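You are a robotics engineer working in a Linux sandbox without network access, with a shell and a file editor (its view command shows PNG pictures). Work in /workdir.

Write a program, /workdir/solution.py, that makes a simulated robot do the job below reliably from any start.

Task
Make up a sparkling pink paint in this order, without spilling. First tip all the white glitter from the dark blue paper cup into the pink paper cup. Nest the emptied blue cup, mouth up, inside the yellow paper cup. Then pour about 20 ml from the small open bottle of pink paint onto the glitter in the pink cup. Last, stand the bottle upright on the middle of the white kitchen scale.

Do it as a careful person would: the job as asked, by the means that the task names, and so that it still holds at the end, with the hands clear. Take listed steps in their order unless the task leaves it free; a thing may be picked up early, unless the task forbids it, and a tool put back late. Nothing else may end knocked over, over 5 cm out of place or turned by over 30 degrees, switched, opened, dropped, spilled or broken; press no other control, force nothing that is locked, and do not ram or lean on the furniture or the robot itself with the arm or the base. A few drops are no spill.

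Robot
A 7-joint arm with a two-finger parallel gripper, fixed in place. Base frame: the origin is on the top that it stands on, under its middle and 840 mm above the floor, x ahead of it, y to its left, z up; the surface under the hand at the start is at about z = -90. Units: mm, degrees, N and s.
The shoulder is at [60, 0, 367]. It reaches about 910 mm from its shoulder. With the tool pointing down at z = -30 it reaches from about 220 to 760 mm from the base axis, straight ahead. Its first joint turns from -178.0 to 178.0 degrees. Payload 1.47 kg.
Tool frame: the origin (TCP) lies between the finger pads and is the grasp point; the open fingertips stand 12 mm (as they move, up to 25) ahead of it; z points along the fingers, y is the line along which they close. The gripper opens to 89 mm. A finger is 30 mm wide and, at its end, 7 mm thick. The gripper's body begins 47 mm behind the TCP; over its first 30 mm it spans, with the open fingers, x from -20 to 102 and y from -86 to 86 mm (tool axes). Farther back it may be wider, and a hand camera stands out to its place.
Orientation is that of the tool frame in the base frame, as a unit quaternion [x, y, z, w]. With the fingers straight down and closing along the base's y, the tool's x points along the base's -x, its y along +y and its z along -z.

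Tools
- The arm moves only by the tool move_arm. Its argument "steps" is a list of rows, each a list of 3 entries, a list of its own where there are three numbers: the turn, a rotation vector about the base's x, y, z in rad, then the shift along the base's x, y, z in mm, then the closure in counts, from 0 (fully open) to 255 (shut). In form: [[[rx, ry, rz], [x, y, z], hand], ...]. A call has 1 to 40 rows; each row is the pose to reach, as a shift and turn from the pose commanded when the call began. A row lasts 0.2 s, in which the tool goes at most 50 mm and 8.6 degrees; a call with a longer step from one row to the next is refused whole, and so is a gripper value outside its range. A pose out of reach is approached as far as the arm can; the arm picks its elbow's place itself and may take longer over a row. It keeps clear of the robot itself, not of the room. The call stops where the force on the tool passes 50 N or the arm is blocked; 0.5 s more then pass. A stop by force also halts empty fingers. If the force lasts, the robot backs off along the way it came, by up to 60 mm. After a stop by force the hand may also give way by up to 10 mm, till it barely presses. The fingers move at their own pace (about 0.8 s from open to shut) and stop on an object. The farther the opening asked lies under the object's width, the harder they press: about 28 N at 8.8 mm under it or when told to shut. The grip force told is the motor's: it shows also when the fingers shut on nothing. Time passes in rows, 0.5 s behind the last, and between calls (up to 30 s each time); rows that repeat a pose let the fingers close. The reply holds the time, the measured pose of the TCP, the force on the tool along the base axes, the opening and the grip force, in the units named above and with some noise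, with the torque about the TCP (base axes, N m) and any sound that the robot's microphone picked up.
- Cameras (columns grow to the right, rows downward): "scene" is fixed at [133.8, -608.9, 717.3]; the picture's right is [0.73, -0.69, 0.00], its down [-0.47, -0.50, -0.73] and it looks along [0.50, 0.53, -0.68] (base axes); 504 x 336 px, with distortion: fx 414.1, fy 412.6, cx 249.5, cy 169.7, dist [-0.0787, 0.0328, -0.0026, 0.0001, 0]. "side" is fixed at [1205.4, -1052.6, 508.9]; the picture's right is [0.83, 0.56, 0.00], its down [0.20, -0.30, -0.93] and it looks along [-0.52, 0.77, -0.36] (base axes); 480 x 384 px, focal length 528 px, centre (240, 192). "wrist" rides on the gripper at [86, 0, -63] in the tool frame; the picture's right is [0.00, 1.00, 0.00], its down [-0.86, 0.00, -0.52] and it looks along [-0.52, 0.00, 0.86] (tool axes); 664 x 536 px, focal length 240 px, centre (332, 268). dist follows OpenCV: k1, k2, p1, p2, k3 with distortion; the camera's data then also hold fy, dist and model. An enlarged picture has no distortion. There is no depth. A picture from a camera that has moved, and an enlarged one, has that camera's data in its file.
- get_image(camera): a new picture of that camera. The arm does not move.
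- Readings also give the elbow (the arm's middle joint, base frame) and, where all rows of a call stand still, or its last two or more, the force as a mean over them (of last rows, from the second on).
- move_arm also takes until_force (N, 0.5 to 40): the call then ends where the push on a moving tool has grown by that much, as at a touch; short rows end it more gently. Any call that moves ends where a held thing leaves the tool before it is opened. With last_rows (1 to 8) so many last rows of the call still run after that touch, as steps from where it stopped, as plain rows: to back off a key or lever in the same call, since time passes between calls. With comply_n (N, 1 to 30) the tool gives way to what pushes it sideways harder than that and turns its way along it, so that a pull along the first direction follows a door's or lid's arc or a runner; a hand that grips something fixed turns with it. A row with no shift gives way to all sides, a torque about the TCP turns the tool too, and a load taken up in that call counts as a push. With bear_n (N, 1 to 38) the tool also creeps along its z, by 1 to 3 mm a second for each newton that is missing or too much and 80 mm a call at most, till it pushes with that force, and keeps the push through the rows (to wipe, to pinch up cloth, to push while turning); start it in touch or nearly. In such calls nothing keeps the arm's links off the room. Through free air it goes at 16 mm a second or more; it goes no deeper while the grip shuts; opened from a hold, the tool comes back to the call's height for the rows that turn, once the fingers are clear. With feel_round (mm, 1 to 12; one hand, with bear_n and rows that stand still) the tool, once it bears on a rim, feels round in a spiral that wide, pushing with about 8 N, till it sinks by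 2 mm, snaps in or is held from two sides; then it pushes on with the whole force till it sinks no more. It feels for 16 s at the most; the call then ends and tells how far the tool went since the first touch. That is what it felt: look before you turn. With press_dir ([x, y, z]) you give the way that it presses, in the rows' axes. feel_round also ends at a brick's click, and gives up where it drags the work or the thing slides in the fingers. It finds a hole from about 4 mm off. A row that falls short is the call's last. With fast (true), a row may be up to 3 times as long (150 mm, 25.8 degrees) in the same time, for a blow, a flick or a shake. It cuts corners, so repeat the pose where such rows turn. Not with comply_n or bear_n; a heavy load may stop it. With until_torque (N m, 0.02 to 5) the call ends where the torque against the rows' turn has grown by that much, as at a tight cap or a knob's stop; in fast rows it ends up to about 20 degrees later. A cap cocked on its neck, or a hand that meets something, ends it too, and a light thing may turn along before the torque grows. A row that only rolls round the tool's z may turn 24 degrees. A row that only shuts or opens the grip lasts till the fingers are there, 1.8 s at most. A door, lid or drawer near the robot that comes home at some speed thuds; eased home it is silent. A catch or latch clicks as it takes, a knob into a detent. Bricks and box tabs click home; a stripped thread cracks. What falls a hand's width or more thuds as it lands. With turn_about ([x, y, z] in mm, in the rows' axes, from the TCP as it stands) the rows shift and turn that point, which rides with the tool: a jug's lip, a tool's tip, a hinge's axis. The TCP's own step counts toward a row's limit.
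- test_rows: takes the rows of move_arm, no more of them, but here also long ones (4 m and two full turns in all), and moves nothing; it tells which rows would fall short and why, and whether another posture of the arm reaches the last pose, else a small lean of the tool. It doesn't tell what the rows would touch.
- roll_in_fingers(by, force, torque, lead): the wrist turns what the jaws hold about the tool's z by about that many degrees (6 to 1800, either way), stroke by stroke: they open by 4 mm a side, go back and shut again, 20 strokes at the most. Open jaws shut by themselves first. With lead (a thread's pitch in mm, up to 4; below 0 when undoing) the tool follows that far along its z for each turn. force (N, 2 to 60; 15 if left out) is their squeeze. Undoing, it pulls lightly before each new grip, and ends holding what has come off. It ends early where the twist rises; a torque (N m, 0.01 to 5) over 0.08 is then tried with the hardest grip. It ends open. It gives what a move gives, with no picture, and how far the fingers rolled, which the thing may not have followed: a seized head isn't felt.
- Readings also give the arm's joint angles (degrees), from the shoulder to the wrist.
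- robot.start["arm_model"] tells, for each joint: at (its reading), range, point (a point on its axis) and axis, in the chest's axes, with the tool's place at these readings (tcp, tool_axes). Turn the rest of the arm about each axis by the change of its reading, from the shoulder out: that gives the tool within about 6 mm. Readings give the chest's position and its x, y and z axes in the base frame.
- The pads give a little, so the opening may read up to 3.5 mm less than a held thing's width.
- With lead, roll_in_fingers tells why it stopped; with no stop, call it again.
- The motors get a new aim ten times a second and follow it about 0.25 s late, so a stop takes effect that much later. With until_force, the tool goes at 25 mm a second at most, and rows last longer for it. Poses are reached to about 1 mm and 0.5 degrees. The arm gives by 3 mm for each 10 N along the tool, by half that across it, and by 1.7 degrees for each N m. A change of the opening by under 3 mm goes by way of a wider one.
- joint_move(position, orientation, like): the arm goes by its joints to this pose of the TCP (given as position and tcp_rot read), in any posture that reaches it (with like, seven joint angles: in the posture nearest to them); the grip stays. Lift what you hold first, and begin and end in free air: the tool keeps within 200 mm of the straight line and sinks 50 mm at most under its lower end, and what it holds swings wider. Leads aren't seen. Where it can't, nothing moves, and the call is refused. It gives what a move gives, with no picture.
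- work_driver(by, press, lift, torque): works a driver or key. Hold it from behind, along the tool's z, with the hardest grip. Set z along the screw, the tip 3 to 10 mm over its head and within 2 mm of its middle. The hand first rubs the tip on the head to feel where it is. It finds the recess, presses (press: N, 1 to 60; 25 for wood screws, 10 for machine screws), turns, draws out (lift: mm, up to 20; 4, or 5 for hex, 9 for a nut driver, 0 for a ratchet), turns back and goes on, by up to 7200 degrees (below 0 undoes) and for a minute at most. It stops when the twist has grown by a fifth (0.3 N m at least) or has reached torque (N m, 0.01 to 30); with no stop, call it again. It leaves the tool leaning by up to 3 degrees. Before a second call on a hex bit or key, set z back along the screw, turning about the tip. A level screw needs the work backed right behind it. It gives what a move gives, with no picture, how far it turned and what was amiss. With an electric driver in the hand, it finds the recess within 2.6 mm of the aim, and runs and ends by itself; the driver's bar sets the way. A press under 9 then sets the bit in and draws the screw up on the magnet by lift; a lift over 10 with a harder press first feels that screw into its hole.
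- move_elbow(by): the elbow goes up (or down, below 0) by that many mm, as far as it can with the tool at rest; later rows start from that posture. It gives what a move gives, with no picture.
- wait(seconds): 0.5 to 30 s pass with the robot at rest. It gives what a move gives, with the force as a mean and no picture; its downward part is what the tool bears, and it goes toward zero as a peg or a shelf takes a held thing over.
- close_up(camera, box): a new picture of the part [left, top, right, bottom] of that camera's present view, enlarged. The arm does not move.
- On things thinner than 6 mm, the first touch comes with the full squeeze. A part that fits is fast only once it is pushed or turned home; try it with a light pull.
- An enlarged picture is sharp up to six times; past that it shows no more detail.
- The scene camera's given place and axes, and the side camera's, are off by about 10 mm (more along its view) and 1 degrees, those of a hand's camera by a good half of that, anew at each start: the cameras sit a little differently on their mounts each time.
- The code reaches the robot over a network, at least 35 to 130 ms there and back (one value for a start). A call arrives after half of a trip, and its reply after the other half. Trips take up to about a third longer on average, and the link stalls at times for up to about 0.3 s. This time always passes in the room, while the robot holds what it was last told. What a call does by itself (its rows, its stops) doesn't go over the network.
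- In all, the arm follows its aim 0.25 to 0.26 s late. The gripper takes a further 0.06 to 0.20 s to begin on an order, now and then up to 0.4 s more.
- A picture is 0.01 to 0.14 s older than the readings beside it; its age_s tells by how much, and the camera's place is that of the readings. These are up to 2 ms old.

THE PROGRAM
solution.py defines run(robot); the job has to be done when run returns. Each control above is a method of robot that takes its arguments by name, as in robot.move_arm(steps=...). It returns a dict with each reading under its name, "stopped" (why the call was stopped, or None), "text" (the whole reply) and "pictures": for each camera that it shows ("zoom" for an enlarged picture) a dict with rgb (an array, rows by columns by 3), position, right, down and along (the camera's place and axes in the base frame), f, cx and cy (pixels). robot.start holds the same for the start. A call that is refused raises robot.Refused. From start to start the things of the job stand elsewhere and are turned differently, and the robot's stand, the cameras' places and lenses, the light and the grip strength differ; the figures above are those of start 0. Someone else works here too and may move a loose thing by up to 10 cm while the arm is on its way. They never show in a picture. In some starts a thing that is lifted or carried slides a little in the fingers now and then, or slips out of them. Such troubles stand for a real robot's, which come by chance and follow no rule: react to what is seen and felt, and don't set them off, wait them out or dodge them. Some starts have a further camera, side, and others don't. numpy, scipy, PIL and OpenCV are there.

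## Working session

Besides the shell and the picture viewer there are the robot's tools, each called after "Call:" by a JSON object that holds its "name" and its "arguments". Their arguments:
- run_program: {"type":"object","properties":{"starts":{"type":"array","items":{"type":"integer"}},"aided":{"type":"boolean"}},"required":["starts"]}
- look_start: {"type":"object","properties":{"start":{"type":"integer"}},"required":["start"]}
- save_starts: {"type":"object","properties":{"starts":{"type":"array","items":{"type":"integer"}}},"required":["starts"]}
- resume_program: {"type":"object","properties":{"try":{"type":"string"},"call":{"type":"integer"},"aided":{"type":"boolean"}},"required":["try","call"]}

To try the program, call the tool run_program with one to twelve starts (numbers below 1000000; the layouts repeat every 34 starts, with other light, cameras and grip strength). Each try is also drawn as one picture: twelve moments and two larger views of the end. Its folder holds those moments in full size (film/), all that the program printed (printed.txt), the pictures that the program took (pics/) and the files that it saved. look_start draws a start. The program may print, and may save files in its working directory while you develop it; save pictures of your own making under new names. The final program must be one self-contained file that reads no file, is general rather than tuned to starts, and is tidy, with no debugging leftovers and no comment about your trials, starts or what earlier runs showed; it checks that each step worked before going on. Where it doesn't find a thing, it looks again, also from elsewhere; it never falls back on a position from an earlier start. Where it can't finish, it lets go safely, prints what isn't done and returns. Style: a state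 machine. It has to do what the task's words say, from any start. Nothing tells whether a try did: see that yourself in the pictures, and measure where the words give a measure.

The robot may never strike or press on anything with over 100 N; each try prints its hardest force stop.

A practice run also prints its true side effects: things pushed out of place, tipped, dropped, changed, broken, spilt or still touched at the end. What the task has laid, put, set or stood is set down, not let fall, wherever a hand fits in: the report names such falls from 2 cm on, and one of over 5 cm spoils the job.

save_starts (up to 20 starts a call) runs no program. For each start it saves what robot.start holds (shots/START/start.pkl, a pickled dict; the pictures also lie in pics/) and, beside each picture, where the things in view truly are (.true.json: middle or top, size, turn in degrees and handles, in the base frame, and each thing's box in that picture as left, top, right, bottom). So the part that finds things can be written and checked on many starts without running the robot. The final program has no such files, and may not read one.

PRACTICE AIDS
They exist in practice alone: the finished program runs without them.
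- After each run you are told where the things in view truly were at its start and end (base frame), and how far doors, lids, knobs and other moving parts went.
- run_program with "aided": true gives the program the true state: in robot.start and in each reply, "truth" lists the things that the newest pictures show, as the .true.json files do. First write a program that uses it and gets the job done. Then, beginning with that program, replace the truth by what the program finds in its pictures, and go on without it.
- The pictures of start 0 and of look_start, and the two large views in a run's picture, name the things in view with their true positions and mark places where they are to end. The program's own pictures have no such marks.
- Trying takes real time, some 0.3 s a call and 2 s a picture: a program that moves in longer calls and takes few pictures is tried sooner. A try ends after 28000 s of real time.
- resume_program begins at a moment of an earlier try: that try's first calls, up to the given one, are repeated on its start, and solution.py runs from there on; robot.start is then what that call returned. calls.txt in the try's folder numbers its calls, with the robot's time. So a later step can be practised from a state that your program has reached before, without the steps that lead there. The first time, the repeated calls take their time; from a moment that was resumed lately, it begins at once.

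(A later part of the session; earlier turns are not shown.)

View /workdir/view/m_wrist0.png

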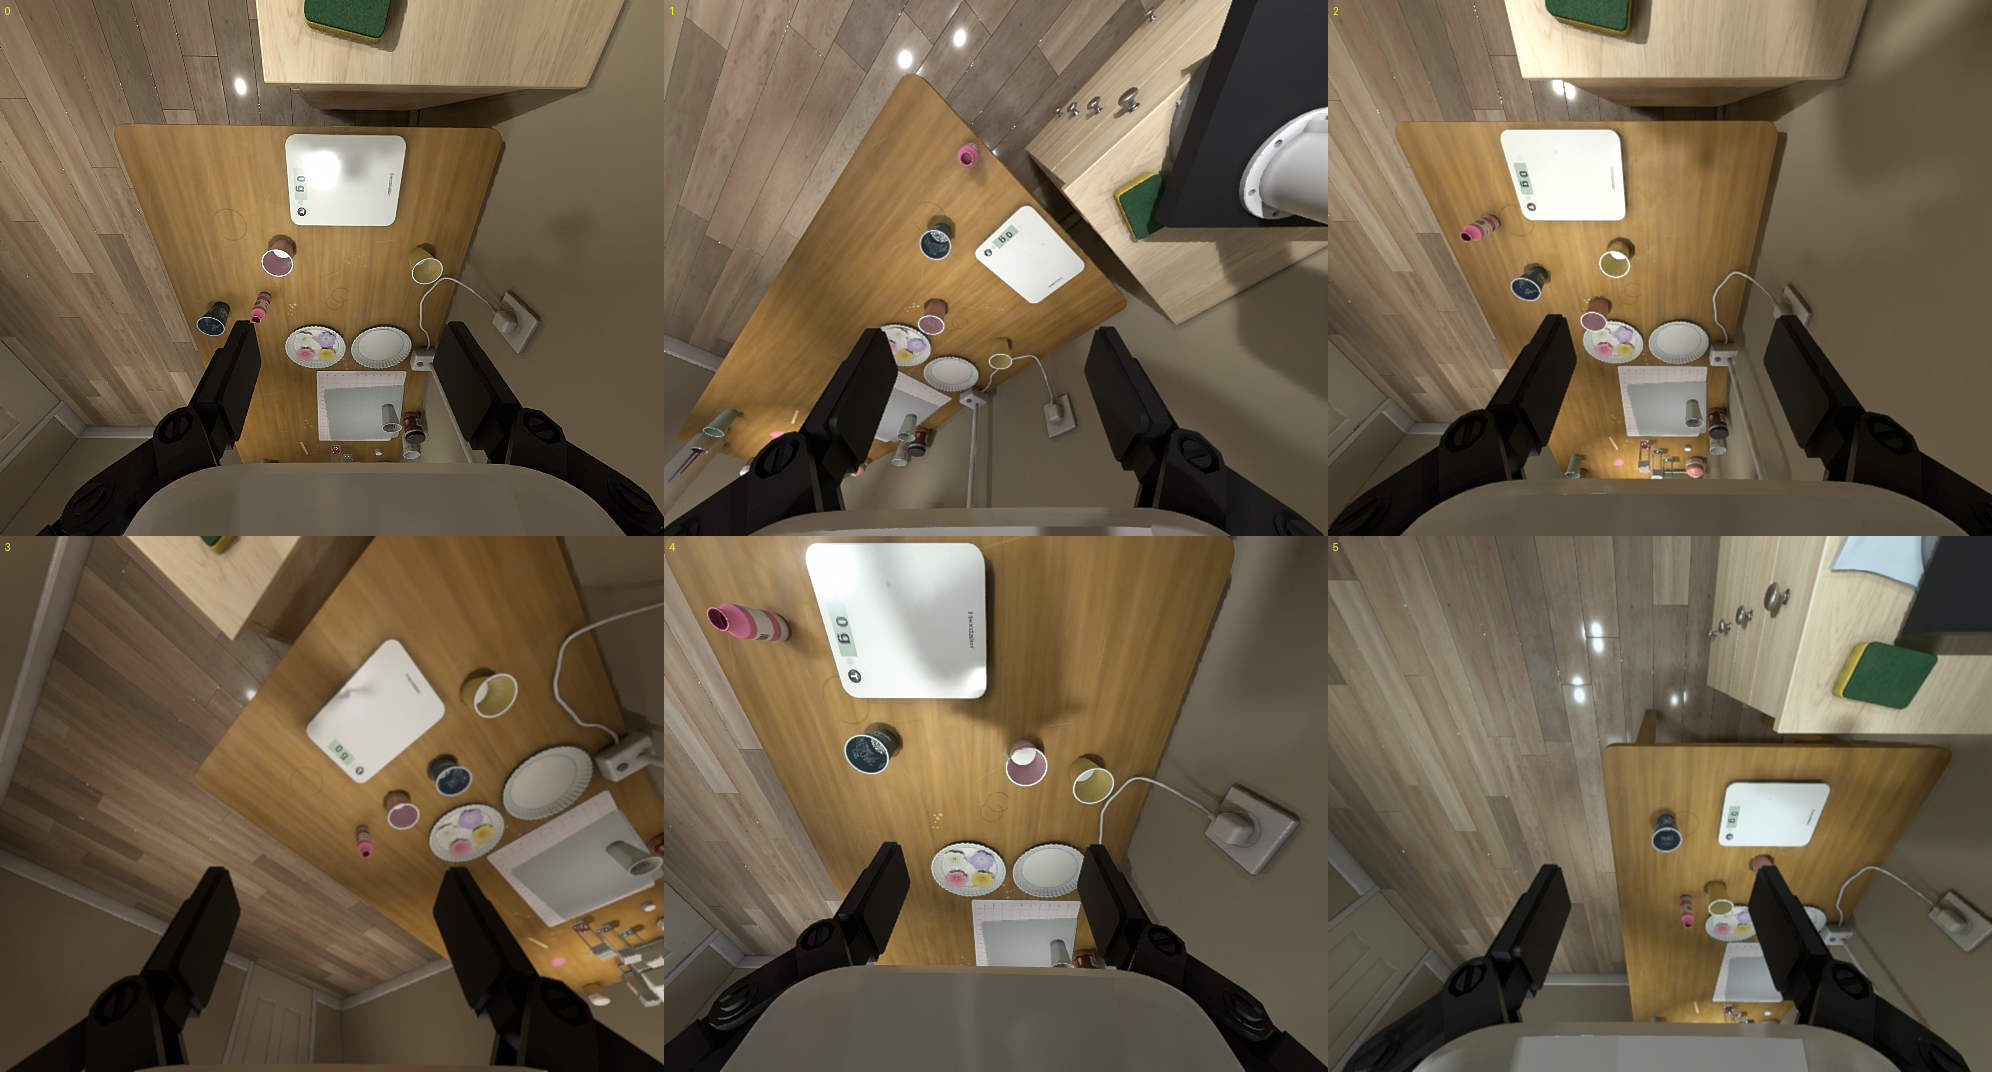

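View /workdir/view/m_scene0.png

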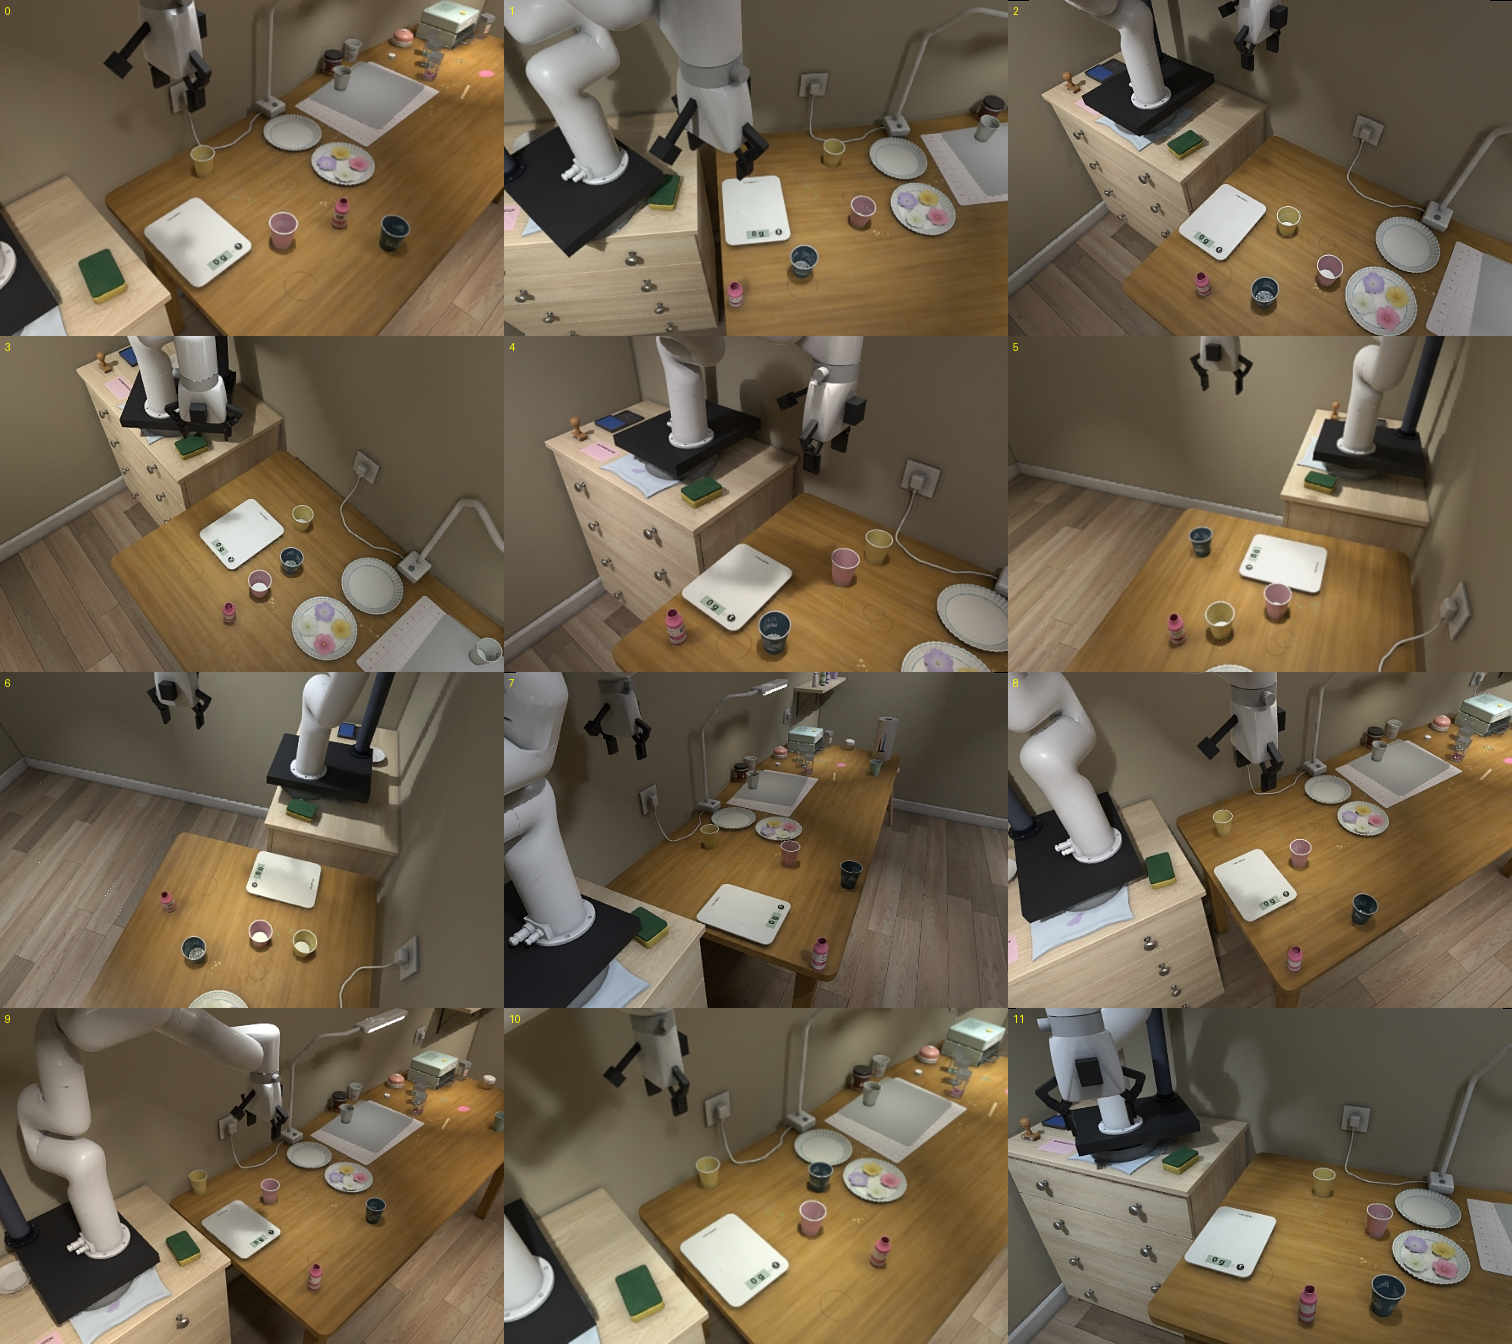

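```bash
cd /workdir; cat > tools/ov2.py <<'E'
import pickle, json, numpy as np
from scipy.spatial.transform import Rotation as Ro
from PIL import Image
np.set_printoptions(precision=3,suppress=True,linewidth=200)
for s in range(24):
    d=pickle.load(open(f'shots/{s}/start.pkl','rb'))
    w=d['pictures']['wrist']; R=Ro.from_quat(d['tcp_rot']).as_matrix()
    print(s, R.T@(w['position']-d['position']), R.T@w['right'], R.T@w['along'], w['f'], w.get('dist'), '| scene', d['pictures']['scene']['position'], d['pictures']['scene']['f'], d['pictures']['scene']['rgb'].shape,'| side',d['pictures']['side']['position'],d['pictures']['side']['f'])
tiles=[]
for s in [0,1,2,4,8,9,21,22]:
    d=pickle.load(open(f'shots/{s}/start.pkl','rb'))
    row=[]
    for c in ['wrist','side']:
        th=[t for t in json.load(open(f'shots/{s}/pics/000_{c}.true.json'))['things'] if t['name'] in('paper cup','paint bottle')]
        im=Image.fromarray(d['pictures'][c]['rgb'])
        for i in range(4):
            if i<len(th):
                b=th[i]['box']; cx=(b[0]+b[2])/2; cy=(b[1]+b[3])/2; r=max(b[2]-b[0],b[3]-b[1])*0.65
                row.append(im.crop((int(cx-r),int(cy-r),int(cx+r),int(cy+r))).resize((180,180),Image.BICUBIC))
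            else: row.append(Image.new('RGB',(180,180)))
    tiles.append(np.hstack([np.array(r) for r in row]))
Image.fromarray(np.vstack(tiles)).save('view/objs.png')
E
python3 tools/ov2.py
```

```text
0 [ 86.3   0.7 -63.2] [-0.001  1.    -0.001] [-0.516  0.001  0.856] 240.4 None | scene [ 133.8 -608.9  717.3] 414.1 (336, 504, 3) | side [ 1205.4 -1052.6   508.9] 527.5
1 [ 86.8   0.4 -62.8] [0.    1.    0.001] [-0.518 -0.001  0.856] 240.4 None | scene [-176.7 -672.6  779.8] 369.3 (336, 504, 3) | side [  405.7 -1141.5   270.5] 480.6
2 [ 85.674  -0.5   -62.871] [-0.002  1.     0.   ] [-0.517 -0.002  0.856] 240.4 None | scene [ 842.3 -528.4  753.8] 342.4 (336, 504, 3) | side [ -28.9 -655.7  358.2] 487.6
3 [ 86.7   0.3 -62.9] [-0.001  1.    -0.   ] [-0.517 -0.     0.856] 240.4 None | scene [1069.   385.2 1030.8] 414.1 (336, 504, 3) | side [ 886.8 -250.9  375.7] 466.6
4 [ 80.9   0.1 -53.2] [-0.001  1.    -0.001] [-0.517  0.001  0.856] 240.4 None | scene [ 836.8 -657.8  628.3] 391.3 (336, 504, 3) | side [-311.3 -947.1  601.1] 527.5
5 [ 85.5   0.3 -63. ] [-0.001  1.     0.001] [-0.518 -0.002  0.855] 240.4 None | scene [1122.3  -31.8  619.5] 340.8 (336, 504, 3) | side [ -93.7 -611.9  450.6] 527.5
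6 [ 86.4  -1.  -63. ] [0.001 1.    0.   ] [-0.517  0.     0.856] 240.4 None | scene [947.6  50.1 789.1] 304.9 (336, 504, 3) | side [ 886.2 -766.7  315.4] 466.9
7 [ 85.7   0.4 -63. ] [ 0.001  1.    -0.   ] [-0.518  0.001  0.856] 240.4 None | scene [-218.8 -525.7  600.5] 351.5 (336, 504, 3) | side [1191.3  -56.7  484.8] 410.9
8 [ 85.5   0.1 -63.1] [-0.  1.  0.] [-0.517 -0.     0.856] 240.4 None | scene [ 123.2 -713.9  716.8] 337.4 (336, 504, 3) | side [ -356.2 -1044.2   410.4] 527.5
9 [ 85.6  -0.6 -62.5] [-0.     1.     0.001] [-0.519 -0.001  0.855] 240.4 None | scene [-150.5 -791.5  895.2] 414.1 (336, 504, 3) | side [ 260.6 -884.3  415.1] 448.7
10 [ 85.8  -0.3 -63.3] [-0.     1.     0.001] [-0.517 -0.001  0.856] 240.4 None | scene [ 141.3 -511.1  673.8] 391.0 (336, 504, 3) | side [ 774.5 -804.1  301.4] 418.8
11 [ 85.6   0.3 -63.1] [-0.001  1.     0.001] [-0.517 -0.001  0.856] 240.4 None | scene [1097.6  -37.3  550.9] 355.9 (336, 504, 3) | side [ 311.6 -433.7  450.3] 489.9
12 [ 86.9  -0.1 -63.1] [-0.001  1.    -0.001] [-0.517  0.     0.856] 240.4 None | scene [720.1 -81.7 769.8] 328.1 (336, 504, 3) | side [1499.6  241.3  544.7] 527.5
13 [ 90.5   0.3 -60.9] [0.    1.    0.001] [-0.516 -0.     0.856] 240.4 None | scene [728.8 438.6 779.6] 375.1 (336, 504, 3) | side [987.1 824.5 288.9] 460.2
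14 [ 85.9   0.2 -63.4] [0.003 1.    0.002] [-0.517 -0.     0.856] 240.4 None | scene [629.4 431.4 776.6] 304.2 (336, 504, 3) | side [829.1  75.7 316. ] 476.6
15 [ 86.7  -0.2 -63.2] [ 0.  1. -0.] [-0.518  0.     0.855] 240.4 None | scene [326.5 896.6 751. ] 353.3 (336, 504, 3) | side [867.9  89.4 297.5] 451.3
16 [ 85.5   0.  -63. ] [ 0.  1. -0.] [-0.516  0.     0.857] 240.4 None | scene [ 739.8 -510.9  865.8] 267.9 (336, 504, 3) | side [-191.6 -606.1  344.2] 457.9
17 [ 85.901  -0.228 -62.9  ] [-0.002  1.    -0.   ] [-0.518 -0.001  0.855] 240.4 None | scene [943.1 483.3 568.3] 397.0 (336, 504, 3) | side [ 221.6 1600.8  602.7] 527.5
18 [ 86.5  -0.6 -62.9] [0. 1. 0.] [-0.516  0.     0.857] 240.4 None | scene [ -31.  -469.   622.7] 366.0 (336, 504, 3) | side [ 935.5 -633.9  469.4] 427.6
19 [ 86.5   0.5 -63. ] [ 0.001  1.    -0.   ] [-0.517  0.001  0.856] 240.4 None | scene [1168.5  118.6  547.5] 378.4 (336, 504, 3) | side [ 1062.5 -1177.3   380.1] 527.5
20 [ 86.5   0.6 -63.1] [-0.001  1.    -0.001] [-0.516  0.     0.857] 240.4 None | scene [957.  -18.9 821.3] 291.1 (336, 504, 3) | side [-175.5 -584.6  378.1] 505.7
21 [ 86.7  -0.1 -62.9] [ 0.002  1.    -0.   ] [-0.516  0.001  0.857] 240.4 None | scene [-213.6 -599.1  765.4] 397.5 (336, 504, 3) | side [ -242.3 -1024.1   291.5] 475.3
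22 [ 85.949  -0.8   -62.844] [-0.     1.     0.001] [-0.515 -0.001  0.857] 240.4 None | scene [1103.   136.5  744. ] 345.6 (336, 504, 3) | side [ 307.7 -946.3  348.8] 485.7
23 [ 86.1  -0.7 -63.1] [0.    1.    0.001] [-0.518 -0.     0.855] 240.4 None | scene [1063.    92.9  640.1] 381.3 (336, 504, 3) | side [ 480.7 -491.6  352.7] 464.5
```

View /workdir/view/objs.png

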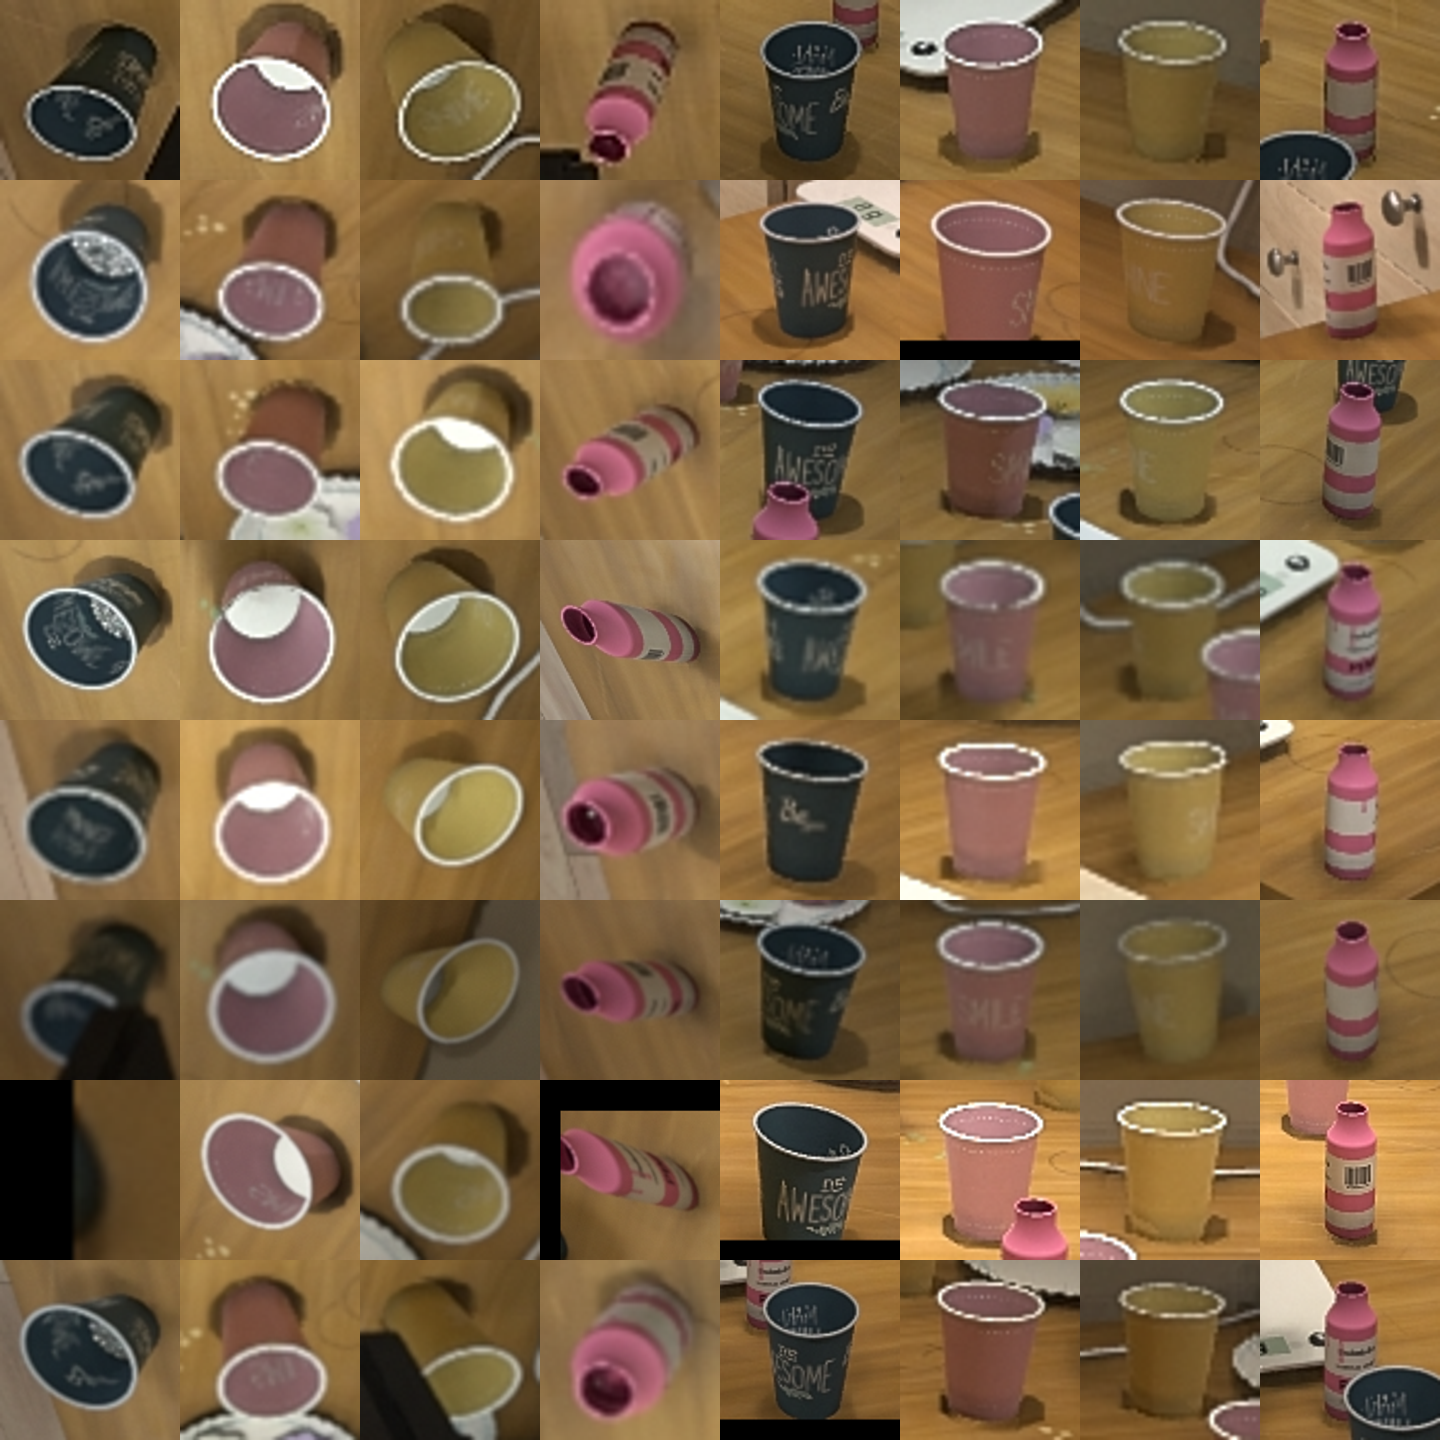

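```bash
cd /workdir; cat > solution.py <<'E'
import numpy as np, time, os, sys
def show(tag,r):
    print('==',tag,{k:v for k,v in r.items() if k not in('pictures','text','arm_model')}, list(r.get('pictures',{})))
def run(robot):
    print(os.getcwd(), sys.path, os.listdir('.'))
    print([m for m in dir(robot) if not m.startswith('_')])
    show('start',robot.start)
    r=robot.move_arm(steps=[[[0,0,0],[10,0,0],0]]); r.pop('truth',None); show('move',r); print(r['text'])
    r=robot.move_arm(steps=[[[0,0,0],[0,0,0],0]]*10); print(r['text'], list(r['pictures']))
    for i in range(3):
        r=robot.wait(seconds=2); print(r['text'])
    for i in range(4):
        r=robot.wait(seconds=20); print(r['wrist_force'],r['moment'],[ (k,v) for k,v in r.items() if 'mean' in k])
    r=robot.test_rows(steps=[[[0,0,0],[200,0,-200],0],[[0,0,0],[400,0,-400],0]]); show('test',r); print(r['text'])
    r=robot.get_image(camera='wrist'); r.pop('truth',None); show('img',r); print(r['text'])
    r=robot.close_up(camera='wrist',box=[250,200,350,280]); r.pop('truth',None); show('zoom',r); print(r['text']); p=r['pictures']['zoom']; print({k:(v if k!='rgb' else v.shape) for k,v in p.items()})
    r=robot.close_up(camera='scene',box=[250,200,350,280]); p=r['pictures']['zoom']; print({k:(v if k!='rgb' else v.shape) for k,v in p.items()})
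    r=robot.joint_move(position=[450,-100,200],orientation=[1,0,0,0]); print(r['text'])
    r=robot.get_image(camera='wrist')
E
```

```text
(no output)
```

Call:
{"name": "run_program", "arguments": {"starts": [0], "aided": true}}

```text
start 0: the program ran to its end; ended at 98 s after 15 calls; force stops 0; side effects: none; picture: runs/003_start0/film.png
truly, at the start (base frame, mm): paper cup middle [785.0, -399.0, -54.0], turned -55.0 degrees; paper cup middle [606.0, -218.0, -54.0], turned 152.0 degrees; paper cup middle [623.0, 97.0, -54.0], turned 125.0 degrees; paint bottle middle [746.0, -278.0, -46.0], turned 176.0 degrees; kitchen scale pan top [458.0, -64.0, -72.0], turned 0.0 degrees; sponge middle [230.0, -90.0, 16.0]; kitchen scale middle [458.0, -82.0, -81.0], turned 0.0 degrees; kitchen scale tare button middle [513.0, -168.0, -71.0], slid to -0.0 (shut 0.0, open 2.0)
truly, at the end (base frame, mm): paper cup middle [785.0, -399.0, -54.0], turned -55.0 degrees; paper cup middle [606.0, -218.0, -54.0], turned 152.0 degrees; paper cup middle [623.0, 97.0, -54.0], turned 125.0 degrees; paint bottle middle [746.0, -278.0, -46.0], turned 176.0 degrees; kitchen scale pan top [458.0, -64.0, -72.0], turned 0.0 degrees; kitchen scale middle [458.0, -82.0, -81.0], turned 0.0 degrees; kitchen scale tare button middle [513.0, -168.0, -71.0], slid to -0.0 (shut 0.0, open 2.0); sponge middle [230.0, -90.0, 16.0]; lamp plug middle [680.0, 238.0, 70.0], turned 0.0 degrees
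truly, parts that move: kitchen scale tare button slides from 0 (shut) to 2 (open) mm: -0 at the start, -0 to -0 on the way, -0 at the end
 (row 2: the arm is stretched; short by 128.0 mm and 0.0 degrees; no clear posture reaches the last pose from here)', 'truth': [{'name': 'paper cup', 'centre': [785.0, -399.0, -54.0], 'size': [61.0, 61.0, 71.0], 'yaw': -55.0, 'tilt': 0, 'foot_top_z': [-90.0, -19.0]}, {'name': 'paper cup', 'centre': [606.0, -218.0, -54.0], 'size': [61.0, 61.0, 71.0], 'yaw': 152.0, 'tilt': 0, 'foot_top_z': [-90.0, -19.0]}, {'name': 'paper cup', 'centre': [623.0, 97.0, -54.0], 'size': [61.0, 61.0, 71.0], 'yaw': 125.0, 'tilt': 0, 'foot_top_z': [-90.0, -19.0]}, {'name': 'paint bottle', 'centre': [746.0, -278.0, -46.0], 'size': [34.0, 34.0, 88.0], 'yaw': 176.0, 'tilt': 0, 'foot_top_z': [-90.0, -2.0]}, {'name': 'kitchen scale pan', 'top': [458.0, -64.0, -72.0], 'size': [146.0, 140.0], 'yaw': 0.0}, {'name': 'sponge', 'centre': [230.0, -90.0, 16.0], 'corners': [[208.0, -41.0, 3.0], [193.0, -129.0, 3.0], [252.0, -139.0, 17.0], [267.0, -51.0, 29.0]], 'top_z': 32.0}, {'name': 'kitchen scale', 'centre': [458.0, -82.0, -81.0], 'size': [170.0, 220.0, 18.0], 'yaw': 0.0, 'tilt': 0, 'foot_top_z': [-90.0, -72.0]}, {'name': 'kitchen scale tare button', 'centre': [513.0, -168.0, -71.0], 'handles': [[513.0, -168.0, -69.0]], 'moves': 'slides', 'axis': [0.0, 0.0, -1.0], 'now': -0.0, 'shut_open': [0.0, 2.0]}]} []
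would fall short: row 2 (row 2: the arm is stretched; short by 128.0 mm and 0.0 degrees; no clear posture reaches the last pose from here)
== img {'stopped': None, 'taken': ''} ['wrist']
taken
== zoom {'stopped': None, '6.64 times; it has an f, cx and cy of its own': ''} ['zoom']
6.64 times; it has an f, cx and cy of its own
{'position': array([375.8, -99.7, 405.5]), 'right': array([2.e-04, 1.e+00, 9.e-04]), 'down': array([ 8.564e-01, -7.000e-04,  5.163e-01]), 'along': array([ 5.163e-01,  7.000e-04, -8.564e-01]), 'f': 1596.2, 'cx': 544.5, 'cy': 453.9, 'age_s': 0.039, 'rgb': (536, 664, 3)}
{'position': array([ 133.8, -608.9,  717.3]), 'right': array([ 0.7278, -0.6858,  0.    ]), 'down': array([-0.4693, -0.4981, -0.7291]), 'along': array([ 0.5   ,  0.5307, -0.6844]), 'f': 1682.7, 'cx': 44.3, 'cy': -123.8, 'age_s': 0.057, 'rgb': (332, 504, 3)}
t: 97.8
position: [449.9, -100.0, 200.1]
tcp_rot: [1.0, 0.002, -0.003, 0.001]
wrist_force: [0.2, 0.2, 0.2]
moment: [-0.02, 0.01, 0.0]
grip_width: 88.6
grasp_force: 0.0
joint angles: [-27.9, -0.8, 13.5, 140.9, 0.1, 40.2, -14.6]
elbow: [105.0, -11.5, 659.0]
chest position: [0.2, 0.0, 367.0]
chest axes: [[1.0, 0.0, 0.0], [0.0, 1.0, 0.0], [0.0, 0.0, 1.0]]
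```

```bash
cd /workdir; ls -R runs/003_start0; cut -c1-600 runs/003_start0/printed.txt | head -90; cat runs/003_start0/calls.txt | cut -c1-200
```

```text
runs/003_start0:
calls.txt
film
film.png
pics
printed.txt
solution.py

runs/003_start0/film:
00_0s.png
01_6s.png
02_6s.png
03_11s.png
04_32s.png
05_32s.png
06_52s.png
07_52s.png
08_73s.png
09_93s.png
10_93s.png
11_98s.png

runs/003_start0/pics:
000_scene.json
000_scene.png
000_side.json
000_side.png
000_wrist.json
000_wrist.png
017_wrist.json
017_wrist.png
018_zoom.json
018_zoom.png
019_zoom.json
019_zoom.png
021_wrist.json
021_wrist.png
['Refused', 'start']
== start {'stopped': None, 't': 0.0, 'position': [451.9, -99.9, 342.5], 'tcp_rot': [0.0, 1.0, 0.0, 0.0], 'wrist_force': [-1.0, 0.0, -0.5], 'moment': [0.02, 0.03, 0.01], 'grip_width': 88.6, 'grasp_force': 0.1, 'joint angles': [-48.6, -15.4, 31.5, 127.9, 8.8, 65.6, 158.3], 'elbow': [58.7, 43.2, 660.4], 'chest position': [0.2, 0.0, 367.0], 'chest axes': [[1.0, 0.0, 0.0], [0.0, 1.0, 0.0], [0.0, 0.0, 1.0]], 'truth': [{'name': 'paper cup', 'centre': [785.0, -399.0, -54.0], 'size': [61.0, 61.0, 71.0], 'yaw': -55.0, 'tilt': 0, 'foot_top_z': [-90.0, -19.0]}, {'name': 'paper cup', 'centre': [606.0, -218
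== move {'stopped': None, 't': 0.8, 'position': [462.1, -100.6, 342.3], 'tcp_rot': [0.0, 1.0, 0.0, -0.001], 'wrist_force': [-0.5, -0.1, 0.6], 'moment': [0.03, 0.01, 0.0], 'grip_width': 88.6, 'grasp_force': 0.1, 'joint angles': [-48.8, -13.1, 32.3, 126.0, 7.6, 65.4, 159.6], 'elbow': [65.1, 36.6, 662.8], "joints allow a turn about the tool's z of": [60.0, -340.0], 'chest position': [0.2, 0.0, 367.0], 'chest axes': [[1.0, 0.0, 0.0], [0.0, 1.0, 0.0], [0.0, 0.0, 1.0]]} []
t: 0.8
position: [462.1, -100.6, 342.3]
tcp_rot: [0.0, 1.0, 0.0, -0.001]
wrist_force: [-0.5, -0.1, 0.6]
moment: [0.03, 0.01, 0.0]
grip_width: 88.6
grasp_force: 0.1
joint angles: [-48.8, -13.1, 32.3, 126.0, 7.6, 65.4, 159.6]
elbow: [65.1, 36.6, 662.8]
joints allow a turn about the tool's z of: [60.0, -340.0]
chest position: [0.2, 0.0, 367.0]
chest axes: [[1.0, 0.0, 0.0], [0.0, 1.0, 0.0], [0.0, 0.0, 1.0]]
t: 3.3
position: [461.9, -100.4, 342.4]
tcp_rot: [0.0, 1.0, 0.0, 0.0]
wrist_force: [0.1, -0.3, -0.1]
mean force: [0.04, -0.02, 0.19]
moment: [-0.03, -0.02, 0.01]
grip_width: 88.6
grasp_force: 0.0
joint angles: [-48.8, -13.2, 32.3, 126.1, 7.7, 65.3, 159.6]
elbow: [65.1, 36.6, 662.8]
joints allow a turn about the tool's z of: [60.0, -340.0]
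chest position: [0.2, 0.0, 367.0]
chest axes: [[1.0, 0.0, 0.0], [0.0, 1.0, 0.0], [0.0, 0.0, 1.0]] []
t: 5.9
position: [461.9, -100.4, 342.4]
tcp_rot: [0.0, 1.0, 0.0, 0.0]
wrist_force: [-0.2, 0.1, 0.3]
mean force: [-0.06, 0.09, 0.0]
moment: [-0.03, -0.02, 0.01]
grip_width: 88.6
grasp_force: 0.0
joint angles: [-48.8, -13.2, 32.3, 126.1, 7.7, 65.3, 159.6]
elbow: [65.1, 36.6, 662.8]
chest position: [0.2, 0.0, 367.0]
chest axes: [[1.0, 0.0, 0.0], [0.0, 1.0, 0.0], [0.0, 0.0, 1.0]]
t: 8.5
position: [461.9, -100.4, 342.4]
tcp_rot: [0.0, 1.0, 0.0, 0.0]
wrist_force: [0.3, 0.4, 0.0]
mean force: [-0.02, -0.01, 0.11]
moment: [0.02, 0.0, -0.05]
grip_width: 88.6
grasp_force: 0.1
joint angles: [-48.8, -13.2, 32.3, 126.1, 7.7, 65.3, 159.6]
elbow: [65.1, 36.6, 662.8]
chest position: [0.2, 0.0, 367.0]
chest axes: [[1.0, 0.0, 0.0], [0.0, 1.0, 0.0], [0.0, 0.0, 1.0]]
t: 11.1
position: [461.9, -100.4, 342.4]
tcp_rot: [0.0, 1.0, 0.0, 0.0]
wrist_force: [-0.3, -0.1, -0.6]
mean force: [-0.16, -0.02, -0.13]
moment: [0.01, 0.03, 0.02]
grip_width: 88.6
grasp_force: 0.0
joint angles: [-48.8, -13.2, 32.3, 126.1, 7.7, 65.3, 159.6]
elbow: [65.1, 36.6, 662.8]
chest position: [0.2, 0.0, 367.0]
chest axes: [[1.0, 0.0, 0.0], [0.0, 1.0, 0.0], [0.0, 0.0, 1.0]]
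[0.1, 0.9, 0.2] [0.0, 0.0, -0.01] [('mean force', [0.01, 0.02, -0.02])]
[0.7, -0.1, 0.8] [0.02, -0.02, 0.04] [('mean force', [-0.01, 0.02, -0.03])]
[0.0, 0.8, 0.1] [0.01, -0.02, 0.0] [('mean force', [0.02, -0.01, 0.03])]
[0.0, 0.7, -0.1] [0.0, -0.01, 0.01] [('mean force', [0.0, 0.01, -0.02])]
== test {'stopped': None, 'would fall short': 'row 2 (row 2: the arm is stretched; short by 128.0 mm and 0.0 degrees; no clear posture reaches the last pose from here)', 'truth': [{'name': 'paper cup', 'centre': [785.0, -399.0, -54.0], 'size': [61.0, 61.0, 71.0], 'yaw': -55.0, 'tilt': 0, 'foot_top_z': [-90.0, -19.0]}, {'name': 'paper cup', 'centre': [606.0, -218.0, -54.0], 'size': [61.0, 61.0, 71.0], 'yaw': 152.0, 'tilt': 0, 'foot_top_z': [-90.0, -19.0]}, {'name': 'paper cup', 'centre': [623.0, 97.0, -54.0], 'size': [61.0, 61.0, 71.0], 'yaw': 125.0, 'tilt': 0, 'foot_top_z': [-90.0, -19.0]}, {'
would fall short: row 2 (row 2: the arm is stretched; short by 128.0 mm and 0.0 degrees; no clear posture reaches the last pose from here)
== img {'stopped': None, 'taken': ''} ['wrist']
taken
== zoom {'stopped': None, '6.64 times; it has an f, cx and cy of its own': ''} ['zoom']
6.64 times; it has an f, cx and cy of its own
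{'position': array([375.8, -99.7, 405.5]), 'right': array([2.e-04, 1.e+00, 9.e-04]), 'down': array([ 8.564e-01, -7.000e-04,  5.163e-01]), 'along': array([ 5.163e-01,  7.000e-04, -8.564e-01]), 'f': 1596.2, 'cx': 544.5, 'cy': 453.9, 'age_s': 0.039, 'rgb': (536, 664, 3)}
{'position': array([ 133.8, -608.9,  717.3]), 'right': array([ 0.7278, -0.6858,  0.    ]), 'down': array([-0.4693, -0.4981, -0.7291]), 'along': array([ 0.5   ,  0.5307, -0.6844]), 'f': 1682.7, 'cx': 44.3, 'cy': -123.8, 'age_s': 0.057, 'rgb': (332, 504, 3)}
t: 97.8
position: [449.9, -100.0, 200.1]
tcp_rot: [1.0, 0.002, -0.003, 0.001]
wrist_force: [0.2, 0.2, 0.2]
moment: [-0.02, 0.01, 0.0]
grip_width: 88.6
grasp_force: 0.0
joint angles: [-27.9, -0.8, 13.5, 140.9, 0.1, 40.2, -14.6]
elbow: [105.0, -11.5, 659.0]
chest position: [0.2, 0.0, 367.0]
chest axes: [[1.0, 0.0, 0.0], [0.0, 1.0, 0.0], [0.0, 0.0, 1.0]]
1 0.8 s move_arm
2 3.3 s move_arm
3 5.9 s wait
4 8.5 s wait
5 11.1 s wait
6 31.6 s wait
7 52.2 s wait
8 72.8 s wait
9 93.4 s wait
10 93.4 s test_rows
11 93.5 s get_image
12 93.6 s close_up
13 93.7 s close_up
14 97.8 s joint_move
15 97.9 s get_image
```

```bash
mkdir -p /workdir/lib; cd /workdir; cat > lib/dev.py <<'E'
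import numpy as np, math, pickle
from scipy.spatial.transform import Rotation as Ro
from PIL import Image
np.set_printoptions(precision=2,suppress=True,linewidth=200)
Z=np.array([0,0,1.])
def unit(v): v=np.asarray(v,float); return v/np.linalg.norm(v)
def rot(v): return Ro.from_rotvec(v).as_matrix()
def rv(R): return Ro.from_matrix(R).as_rotvec()
def tool(az,pitch,roll=0):
    "az: heading (deg), pitch below the horizontal; camera on top"
    a,p=math.radians(az),math.radians(pitch)
    z=np.array([math.cos(a)*math.cos(p),math.sin(a)*math.cos(p),-math.sin(p)])
    x=np.array([math.cos(a)*math.sin(p),math.sin(a)*math.sin(p),math.cos(p)])
    R=np.column_stack([x,np.cross(z,x),z])
    return R@rot([0,0,math.radians(roll)])
class Bot:
    def __init__(s,robot):
        s.r=robot; s.last=robot.start; s.hand=0; s.n=0
        s.p=np.array(robot.start['position']); s.R=Ro.from_quat(robot.start['tcp_rot']).as_matrix()
        if robot.start['grip_width']<85: s.hand=255
    def meas(s): return np.array(s.last['position']),Ro.from_quat(s.last['tcp_rot']).as_matrix()
    def say(s,tag=''):
        r=s.last; p,R=s.meas()
        print(f"{tag:12s} t={r['t']} p={r['position']} err={np.round(p-s.p,1)} aerr={np.degrees(np.linalg.norm(rv(R@s.R.T))):.1f} F={r['wrist_force']} w={r['grip_width']} gf={r['grasp_force']} q={r['joint angles']} {r['stopped'] or ''} {r.get('sound','')}")
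    def poses(s,poses,hand=None,**kw):
        if hand is not None: s.hand=hand
        for i in range(0,len(poses),40):
            ch=poses[i:i+40]
            rows=[[rv(R@s.R.T).tolist(),(p-s.p).tolist(),int(s.hand)] for p,R in ch]
            s.last=s.r.move_arm(steps=rows,**kw)
            if s.last['stopped']:
                s.p,s.R=s.meas(); print('STOP',s.last['stopped']); break
            s.p,s.R=ch[-1]
        return s.last
    def go(s,p,R=None,v=30,w=6,hand=None,**kw):
        p=np.array(p,float); R=s.R if R is None else R
        d=rv(R@s.R.T); n=max(1,int(np.ceil(max(np.linalg.norm(p-s.p)/v,np.degrees(np.linalg.norm(d))/w))))
        return s.poses([(s.p+(p-s.p)*k/n,rot(d*k/n)@s.R) for k in range(1,n+1)],hand,**kw)
    def grip(s,h,n=1): return s.poses([(s.p,s.R)]*n,h)
    def jm(s,p,R,like=None):
        kw={} if like is None else {'like':list(map(float,like))}
        s.last=s.r.joint_move(position=list(map(float,p)),orientation=Ro.from_matrix(R).as_quat().tolist(),**kw); s.p=np.array(p,float); s.R=R
    def wait(s,t): s.last=s.r.wait(seconds=t); return s.last
    def pic(s,cam,name=None):
        r=s.r.get_image(camera=cam); p=r['pictures'][cam]
        if name: Image.fromarray(p['rgb']).save(name+'.png'); pickle.dump((p,s.last),open(name+'.pkl','wb'))
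        s.truth=r.get('truth'); return p
    def zoom(s,cam,pt,mm,name):
        c=s.r.start['pictures'].get(cam) or CAMS[cam]
        if cam=='wrist':
            p,R=s.meas(); c=dict(position=p+R@[86,0,-63],right=R@[0,1,0],down=R@[-.856,0,-.517],along=R@[-.517,0,.856],f=240.4,cx=332,cy=268); W,H=664,536
        else: H,W=c['rgb'].shape[:2]
        d=np.array(pt)-c['position']; z=d@c['along']; u=c['cx']+c['f']*(d@c['right'])/z; v=c['cy']+c['f']*(d@c['down'])/z; h=mm*c['f']/z
        box=[int(max(0,u-h*W/H)),int(max(0,v-h)),int(min(W,u+h*W/H)),int(min(H,v+h))]
        try: r=s.r.close_up(camera=cam,box=box)
        except s.r.Refused as e: print('refused',e); return
        p=r['pictures']['zoom']; Image.fromarray(p['rgb']).save(name+'.png'); pickle.dump((p,s.last),open(name+'.pkl','wb')); s.truth=r.get('truth'); return p
    def things(s):
        for t in s.last.get('truth') or s.truth or []:
            if t['name'] in('paper cup','paint bottle'): print('      ',{k:v for k,v in t.items() if k not in('size','box')})
E
cat > tools/sheet.py <<'E'
import sys,glob
from PIL import Image, ImageDraw
out,cols,w=sys.argv[1],int(sys.argv[2]),int(sys.argv[3]); fs=sys.argv[4:]
ims=[Image.open(f).convert('RGB') for f in fs]
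h=int(max(i.height*w/i.width for i in ims))
M=Image.new('RGB',(w*cols,h*((len(ims)+cols-1)//cols)))
for k,(f,im) in enumerate(zip(fs,ims)):
    im=im.resize((w,int(im.height*w/im.width)),Image.LANCZOS); ImageDraw.Draw(im).text((3,3),f.split('/')[-1][:-4],fill=(255,255,0)); M.paste(im,((k%cols)*w,(k//cols)*h))
M.save(out)
E
cat > solution.py <<'E'
import sys; sys.path.insert(0,'/workdir/lib')
from dev import *
def run(robot):
    b=Bot(robot)
    T=robot.start['truth']; cups=[np.array(t['centre']) for t in T if t['name']=='paper cup']; blue,pink,yel=cups
    az=np.degrees(np.arctan2(blue[1],blue[0]-60))
    b.jm([blue[0],blue[1],150],tool(az,90),like=[az,0,0,100,0,70,0]); b.say('over')
    b.pic('wrist','a0')
    b.zoom('side',b.p+[0,0,60],170,'g0')
    b.zoom('scene',b.p+[0,0,60],170,'g1')
    R=tool(az,40); g=np.array([blue[0],blue[1],-36.])
    b.go(g-R[:,2]*90,R); b.say('pre')
    b.pic('wrist','a1')
    b.go(g,v=15); b.say('at')
    b.pic('wrist','a2'); b.zoom('side',g,70,'s2')
    for h in [60,75,85,95,105,115]:
        b.grip(h,3); b.say(f'h{h}')
    b.pic('wrist','a3'); b.zoom('side',g,70,'s3'); b.things()
    b.go(g+[0,0,100],v=15); b.say('lift'); b.pic('wrist','a4'); b.things()
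    print(b.wait(30)['mean force'])
    b.zoom('side',b.p,70,'s4')
    b.grip(255,3); b.say('shut'); b.zoom('side',b.p,70,'s5'); b.pic('wrist','a5');b.things()
    b.go(g,v=10); b.grip(0,3); b.go(g-R[:,2]*90,R);b.pic('wrist','a6');b.things()
E
```

```text
(no output)
```

Call:
{"name": "run_program", "arguments": {"starts": [6], "aided": true}}

```text
start 6: the program ran to its end; ended at 58 s after 28 calls; force stops 0; side effects: blue cup broken; picture: runs/004_start6/film.png
truly, at the start (base frame, mm): paper cup middle [723.0, -168.0, -54.0], turned -56.0 degrees; paper cup middle [626.0, -12.0, -54.0], turned 163.0 degrees; paper cup middle [620.0, 110.0, -54.0], turned -134.0 degrees; paint bottle middle [609.0, -305.0, -46.0], turned 27.0 degrees; kitchen scale pan top [408.0, 28.0, -72.0], turned 0.0 degrees
truly, at the end (base frame, mm): paper cup middle [725.0, -169.0, -54.0], turned -54.0 degrees; paper cup middle [626.0, -12.0, -54.0], turned 163.0 degrees; paper cup middle [620.0, 110.0, -54.0], turned -134.0 degrees; paint bottle middle [609.0, -305.0, -46.0], turned 27.0 degrees; kitchen scale pan top [408.0, 28.0, -72.0], turned 0.0 degrees; kitchen scale tare button middle [463.0, -76.0, -71.0], slid to -0.0 (shut 0.0, open 2.0); fabric blossom middle [846.0, -81.0, -84.0], turned 0.0 degrees; fabric blossom middle [847.0, -18.0, -84.0], turned 50.0 degrees; paper plate middle [878.0, -50.0, -82.0], turned 0.0 degrees; fabric blossom middle [912.0, -82.0, -84.0], turned 25.0 degrees; fabric blossom middle [911.0, -17.0, -84.0], turned 75.0 degrees; kitchen scale middle [408.0, 10.0, -81.0], turned 0.0 degrees; paper plate middle [878.0, 145.0, -82.0], turned 0.0 degrees; lamp cord middle [713.0, 275.0, -65.0]
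truly, parts that move: kitchen scale tare button slides from 0 (shut) to 2 (open) mm: -0 at the start, -0 to -0 on the way, -0 at the end
p=[724.2, -168.4, -35.7] err=[ 1.2 -0.4  0.3] aerr=0.2 F=[-0.9, 0.5, 2.7] w=52.7 gf=2.6 q=[-14.2, 77.0, 0.1, 90.5, 0.3, -37.6, -0.4]  
h115         t=17.4 p=[724.1, -168.3, -35.7] err=[ 1.1 -0.3  0.3] aerr=0.3 F=[0.7, 0.3, 2.7] w=50.3 gf=4.6 q=[-14.2, 77.1, 0.1, 90.5, 0.4, -37.8, -0.4]  
       {'name': 'paper cup', 'centre': [724.0, -168.0, -54.0], 'yaw': -55.0, 'tilt': 0, 'foot_top_z': [-90.0, -19.0]}
       {'name': 'paper cup', 'centre': [626.0, -12.0, -54.0], 'yaw': 163.0, 'tilt': 0, 'foot_top_z': [-90.0, -19.0]}
       {'name': 'paper cup', 'centre': [620.0, 110.0, -54.0], 'yaw': -134.0, 'tilt': 0, 'foot_top_z': [-90.0, -19.0]}
       {'name': 'paint bottle', 'centre': [609.0, -305.0, -46.0], 'yaw': 27.0, 'tilt': 0, 'foot_top_z': [-90.0, -2.0]}
lift         t=19.7 p=[722.5, -168.0, 63.5] err=[-0.5  0.  -0.5] aerr=0.2 F=[-0.3, 0.4, 0.4] w=50.3 gf=4.3 q=[-14.1, 59.1, 0.0, 105.3, 0.3, -34.4, -0.3]  
       {'name': 'paper cup', 'centre': [723.0, -168.0, 45.0], 'yaw': -55.0, 'tilt': 0, 'foot_top_z': [9.0, 80.0]}
       {'name': 'paper cup', 'centre': [626.0, -12.0, -54.0], 'yaw': 163.0, 'tilt': 0, 'foot_top_z': [-90.0, -19.0]}
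       {'name': 'paper cup', 'centre': [620.0, 110.0, -54.0], 'yaw': -134.0, 'tilt': 0, 'foot_top_z': [-90.0, -19.0]}
       {'name': 'paint bottle', 'centre': [609.0, -305.0, -46.0], 'yaw': 27.0, 'tilt': 0, 'foot_top_z': [-90.0, -2.0]}
[0.02, 0.01, -0.08]
shut         t=52.5 p=[722.9, -168.4, 64.3] err=[-0.1 -0.4  0.3] aerr=0.0 F=[0.1, 1.2, -0.1] w=33.7 gf=23.2 q=[-14.3, 59.0, 0.1, 105.2, 0.1, -34.2, -0.2]  
       {'name': 'paper cup', 'centre': [725.0, -169.0, 44.0], 'yaw': -55.0, 'tilt': 0, 'foot_top_z': [9.0, 80.0]}
       {'name': 'paper cup', 'centre': [626.0, -12.0, -54.0], 'yaw': 163.0, 'tilt': 0, 'foot_top_z': [-90.0, -19.0]}
       {'name': 'paper cup', 'centre': [620.0, 110.0, -54.0], 'yaw': -134.0, 'tilt': 0, 'foot_top_z': [-90.0, -19.0]}
       {'name': 'paint bottle', 'centre': [609.0, -305.0, -46.0], 'yaw': 27.0, 'tilt': 0, 'foot_top_z': [-90.0, -2.0]}
       {'name': 'paper cup', 'centre': [725.0, -169.0, -54.0], 'yaw': -54.0, 'tilt': 0, 'foot_top_z': [-90.0, -19.0]}
       {'name': 'paper cup', 'centre': [626.0, -12.0, -54.0], 'yaw': 163.0, 'tilt': 0, 'foot_top_z': [-90.0, -19.0]}
       {'name': 'paper cup', 'centre': [620.0, 110.0, -54.0], 'yaw': -134.0, 'tilt': 0, 'foot_top_z': [-90.0, -19.0]}
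       {'name': 'paint bottle', 'centre': [609.0, -305.0, -46.0], 'yaw': 27.0, 'tilt': 0, 'foot_top_z': [-90.0, -2.0]}
```

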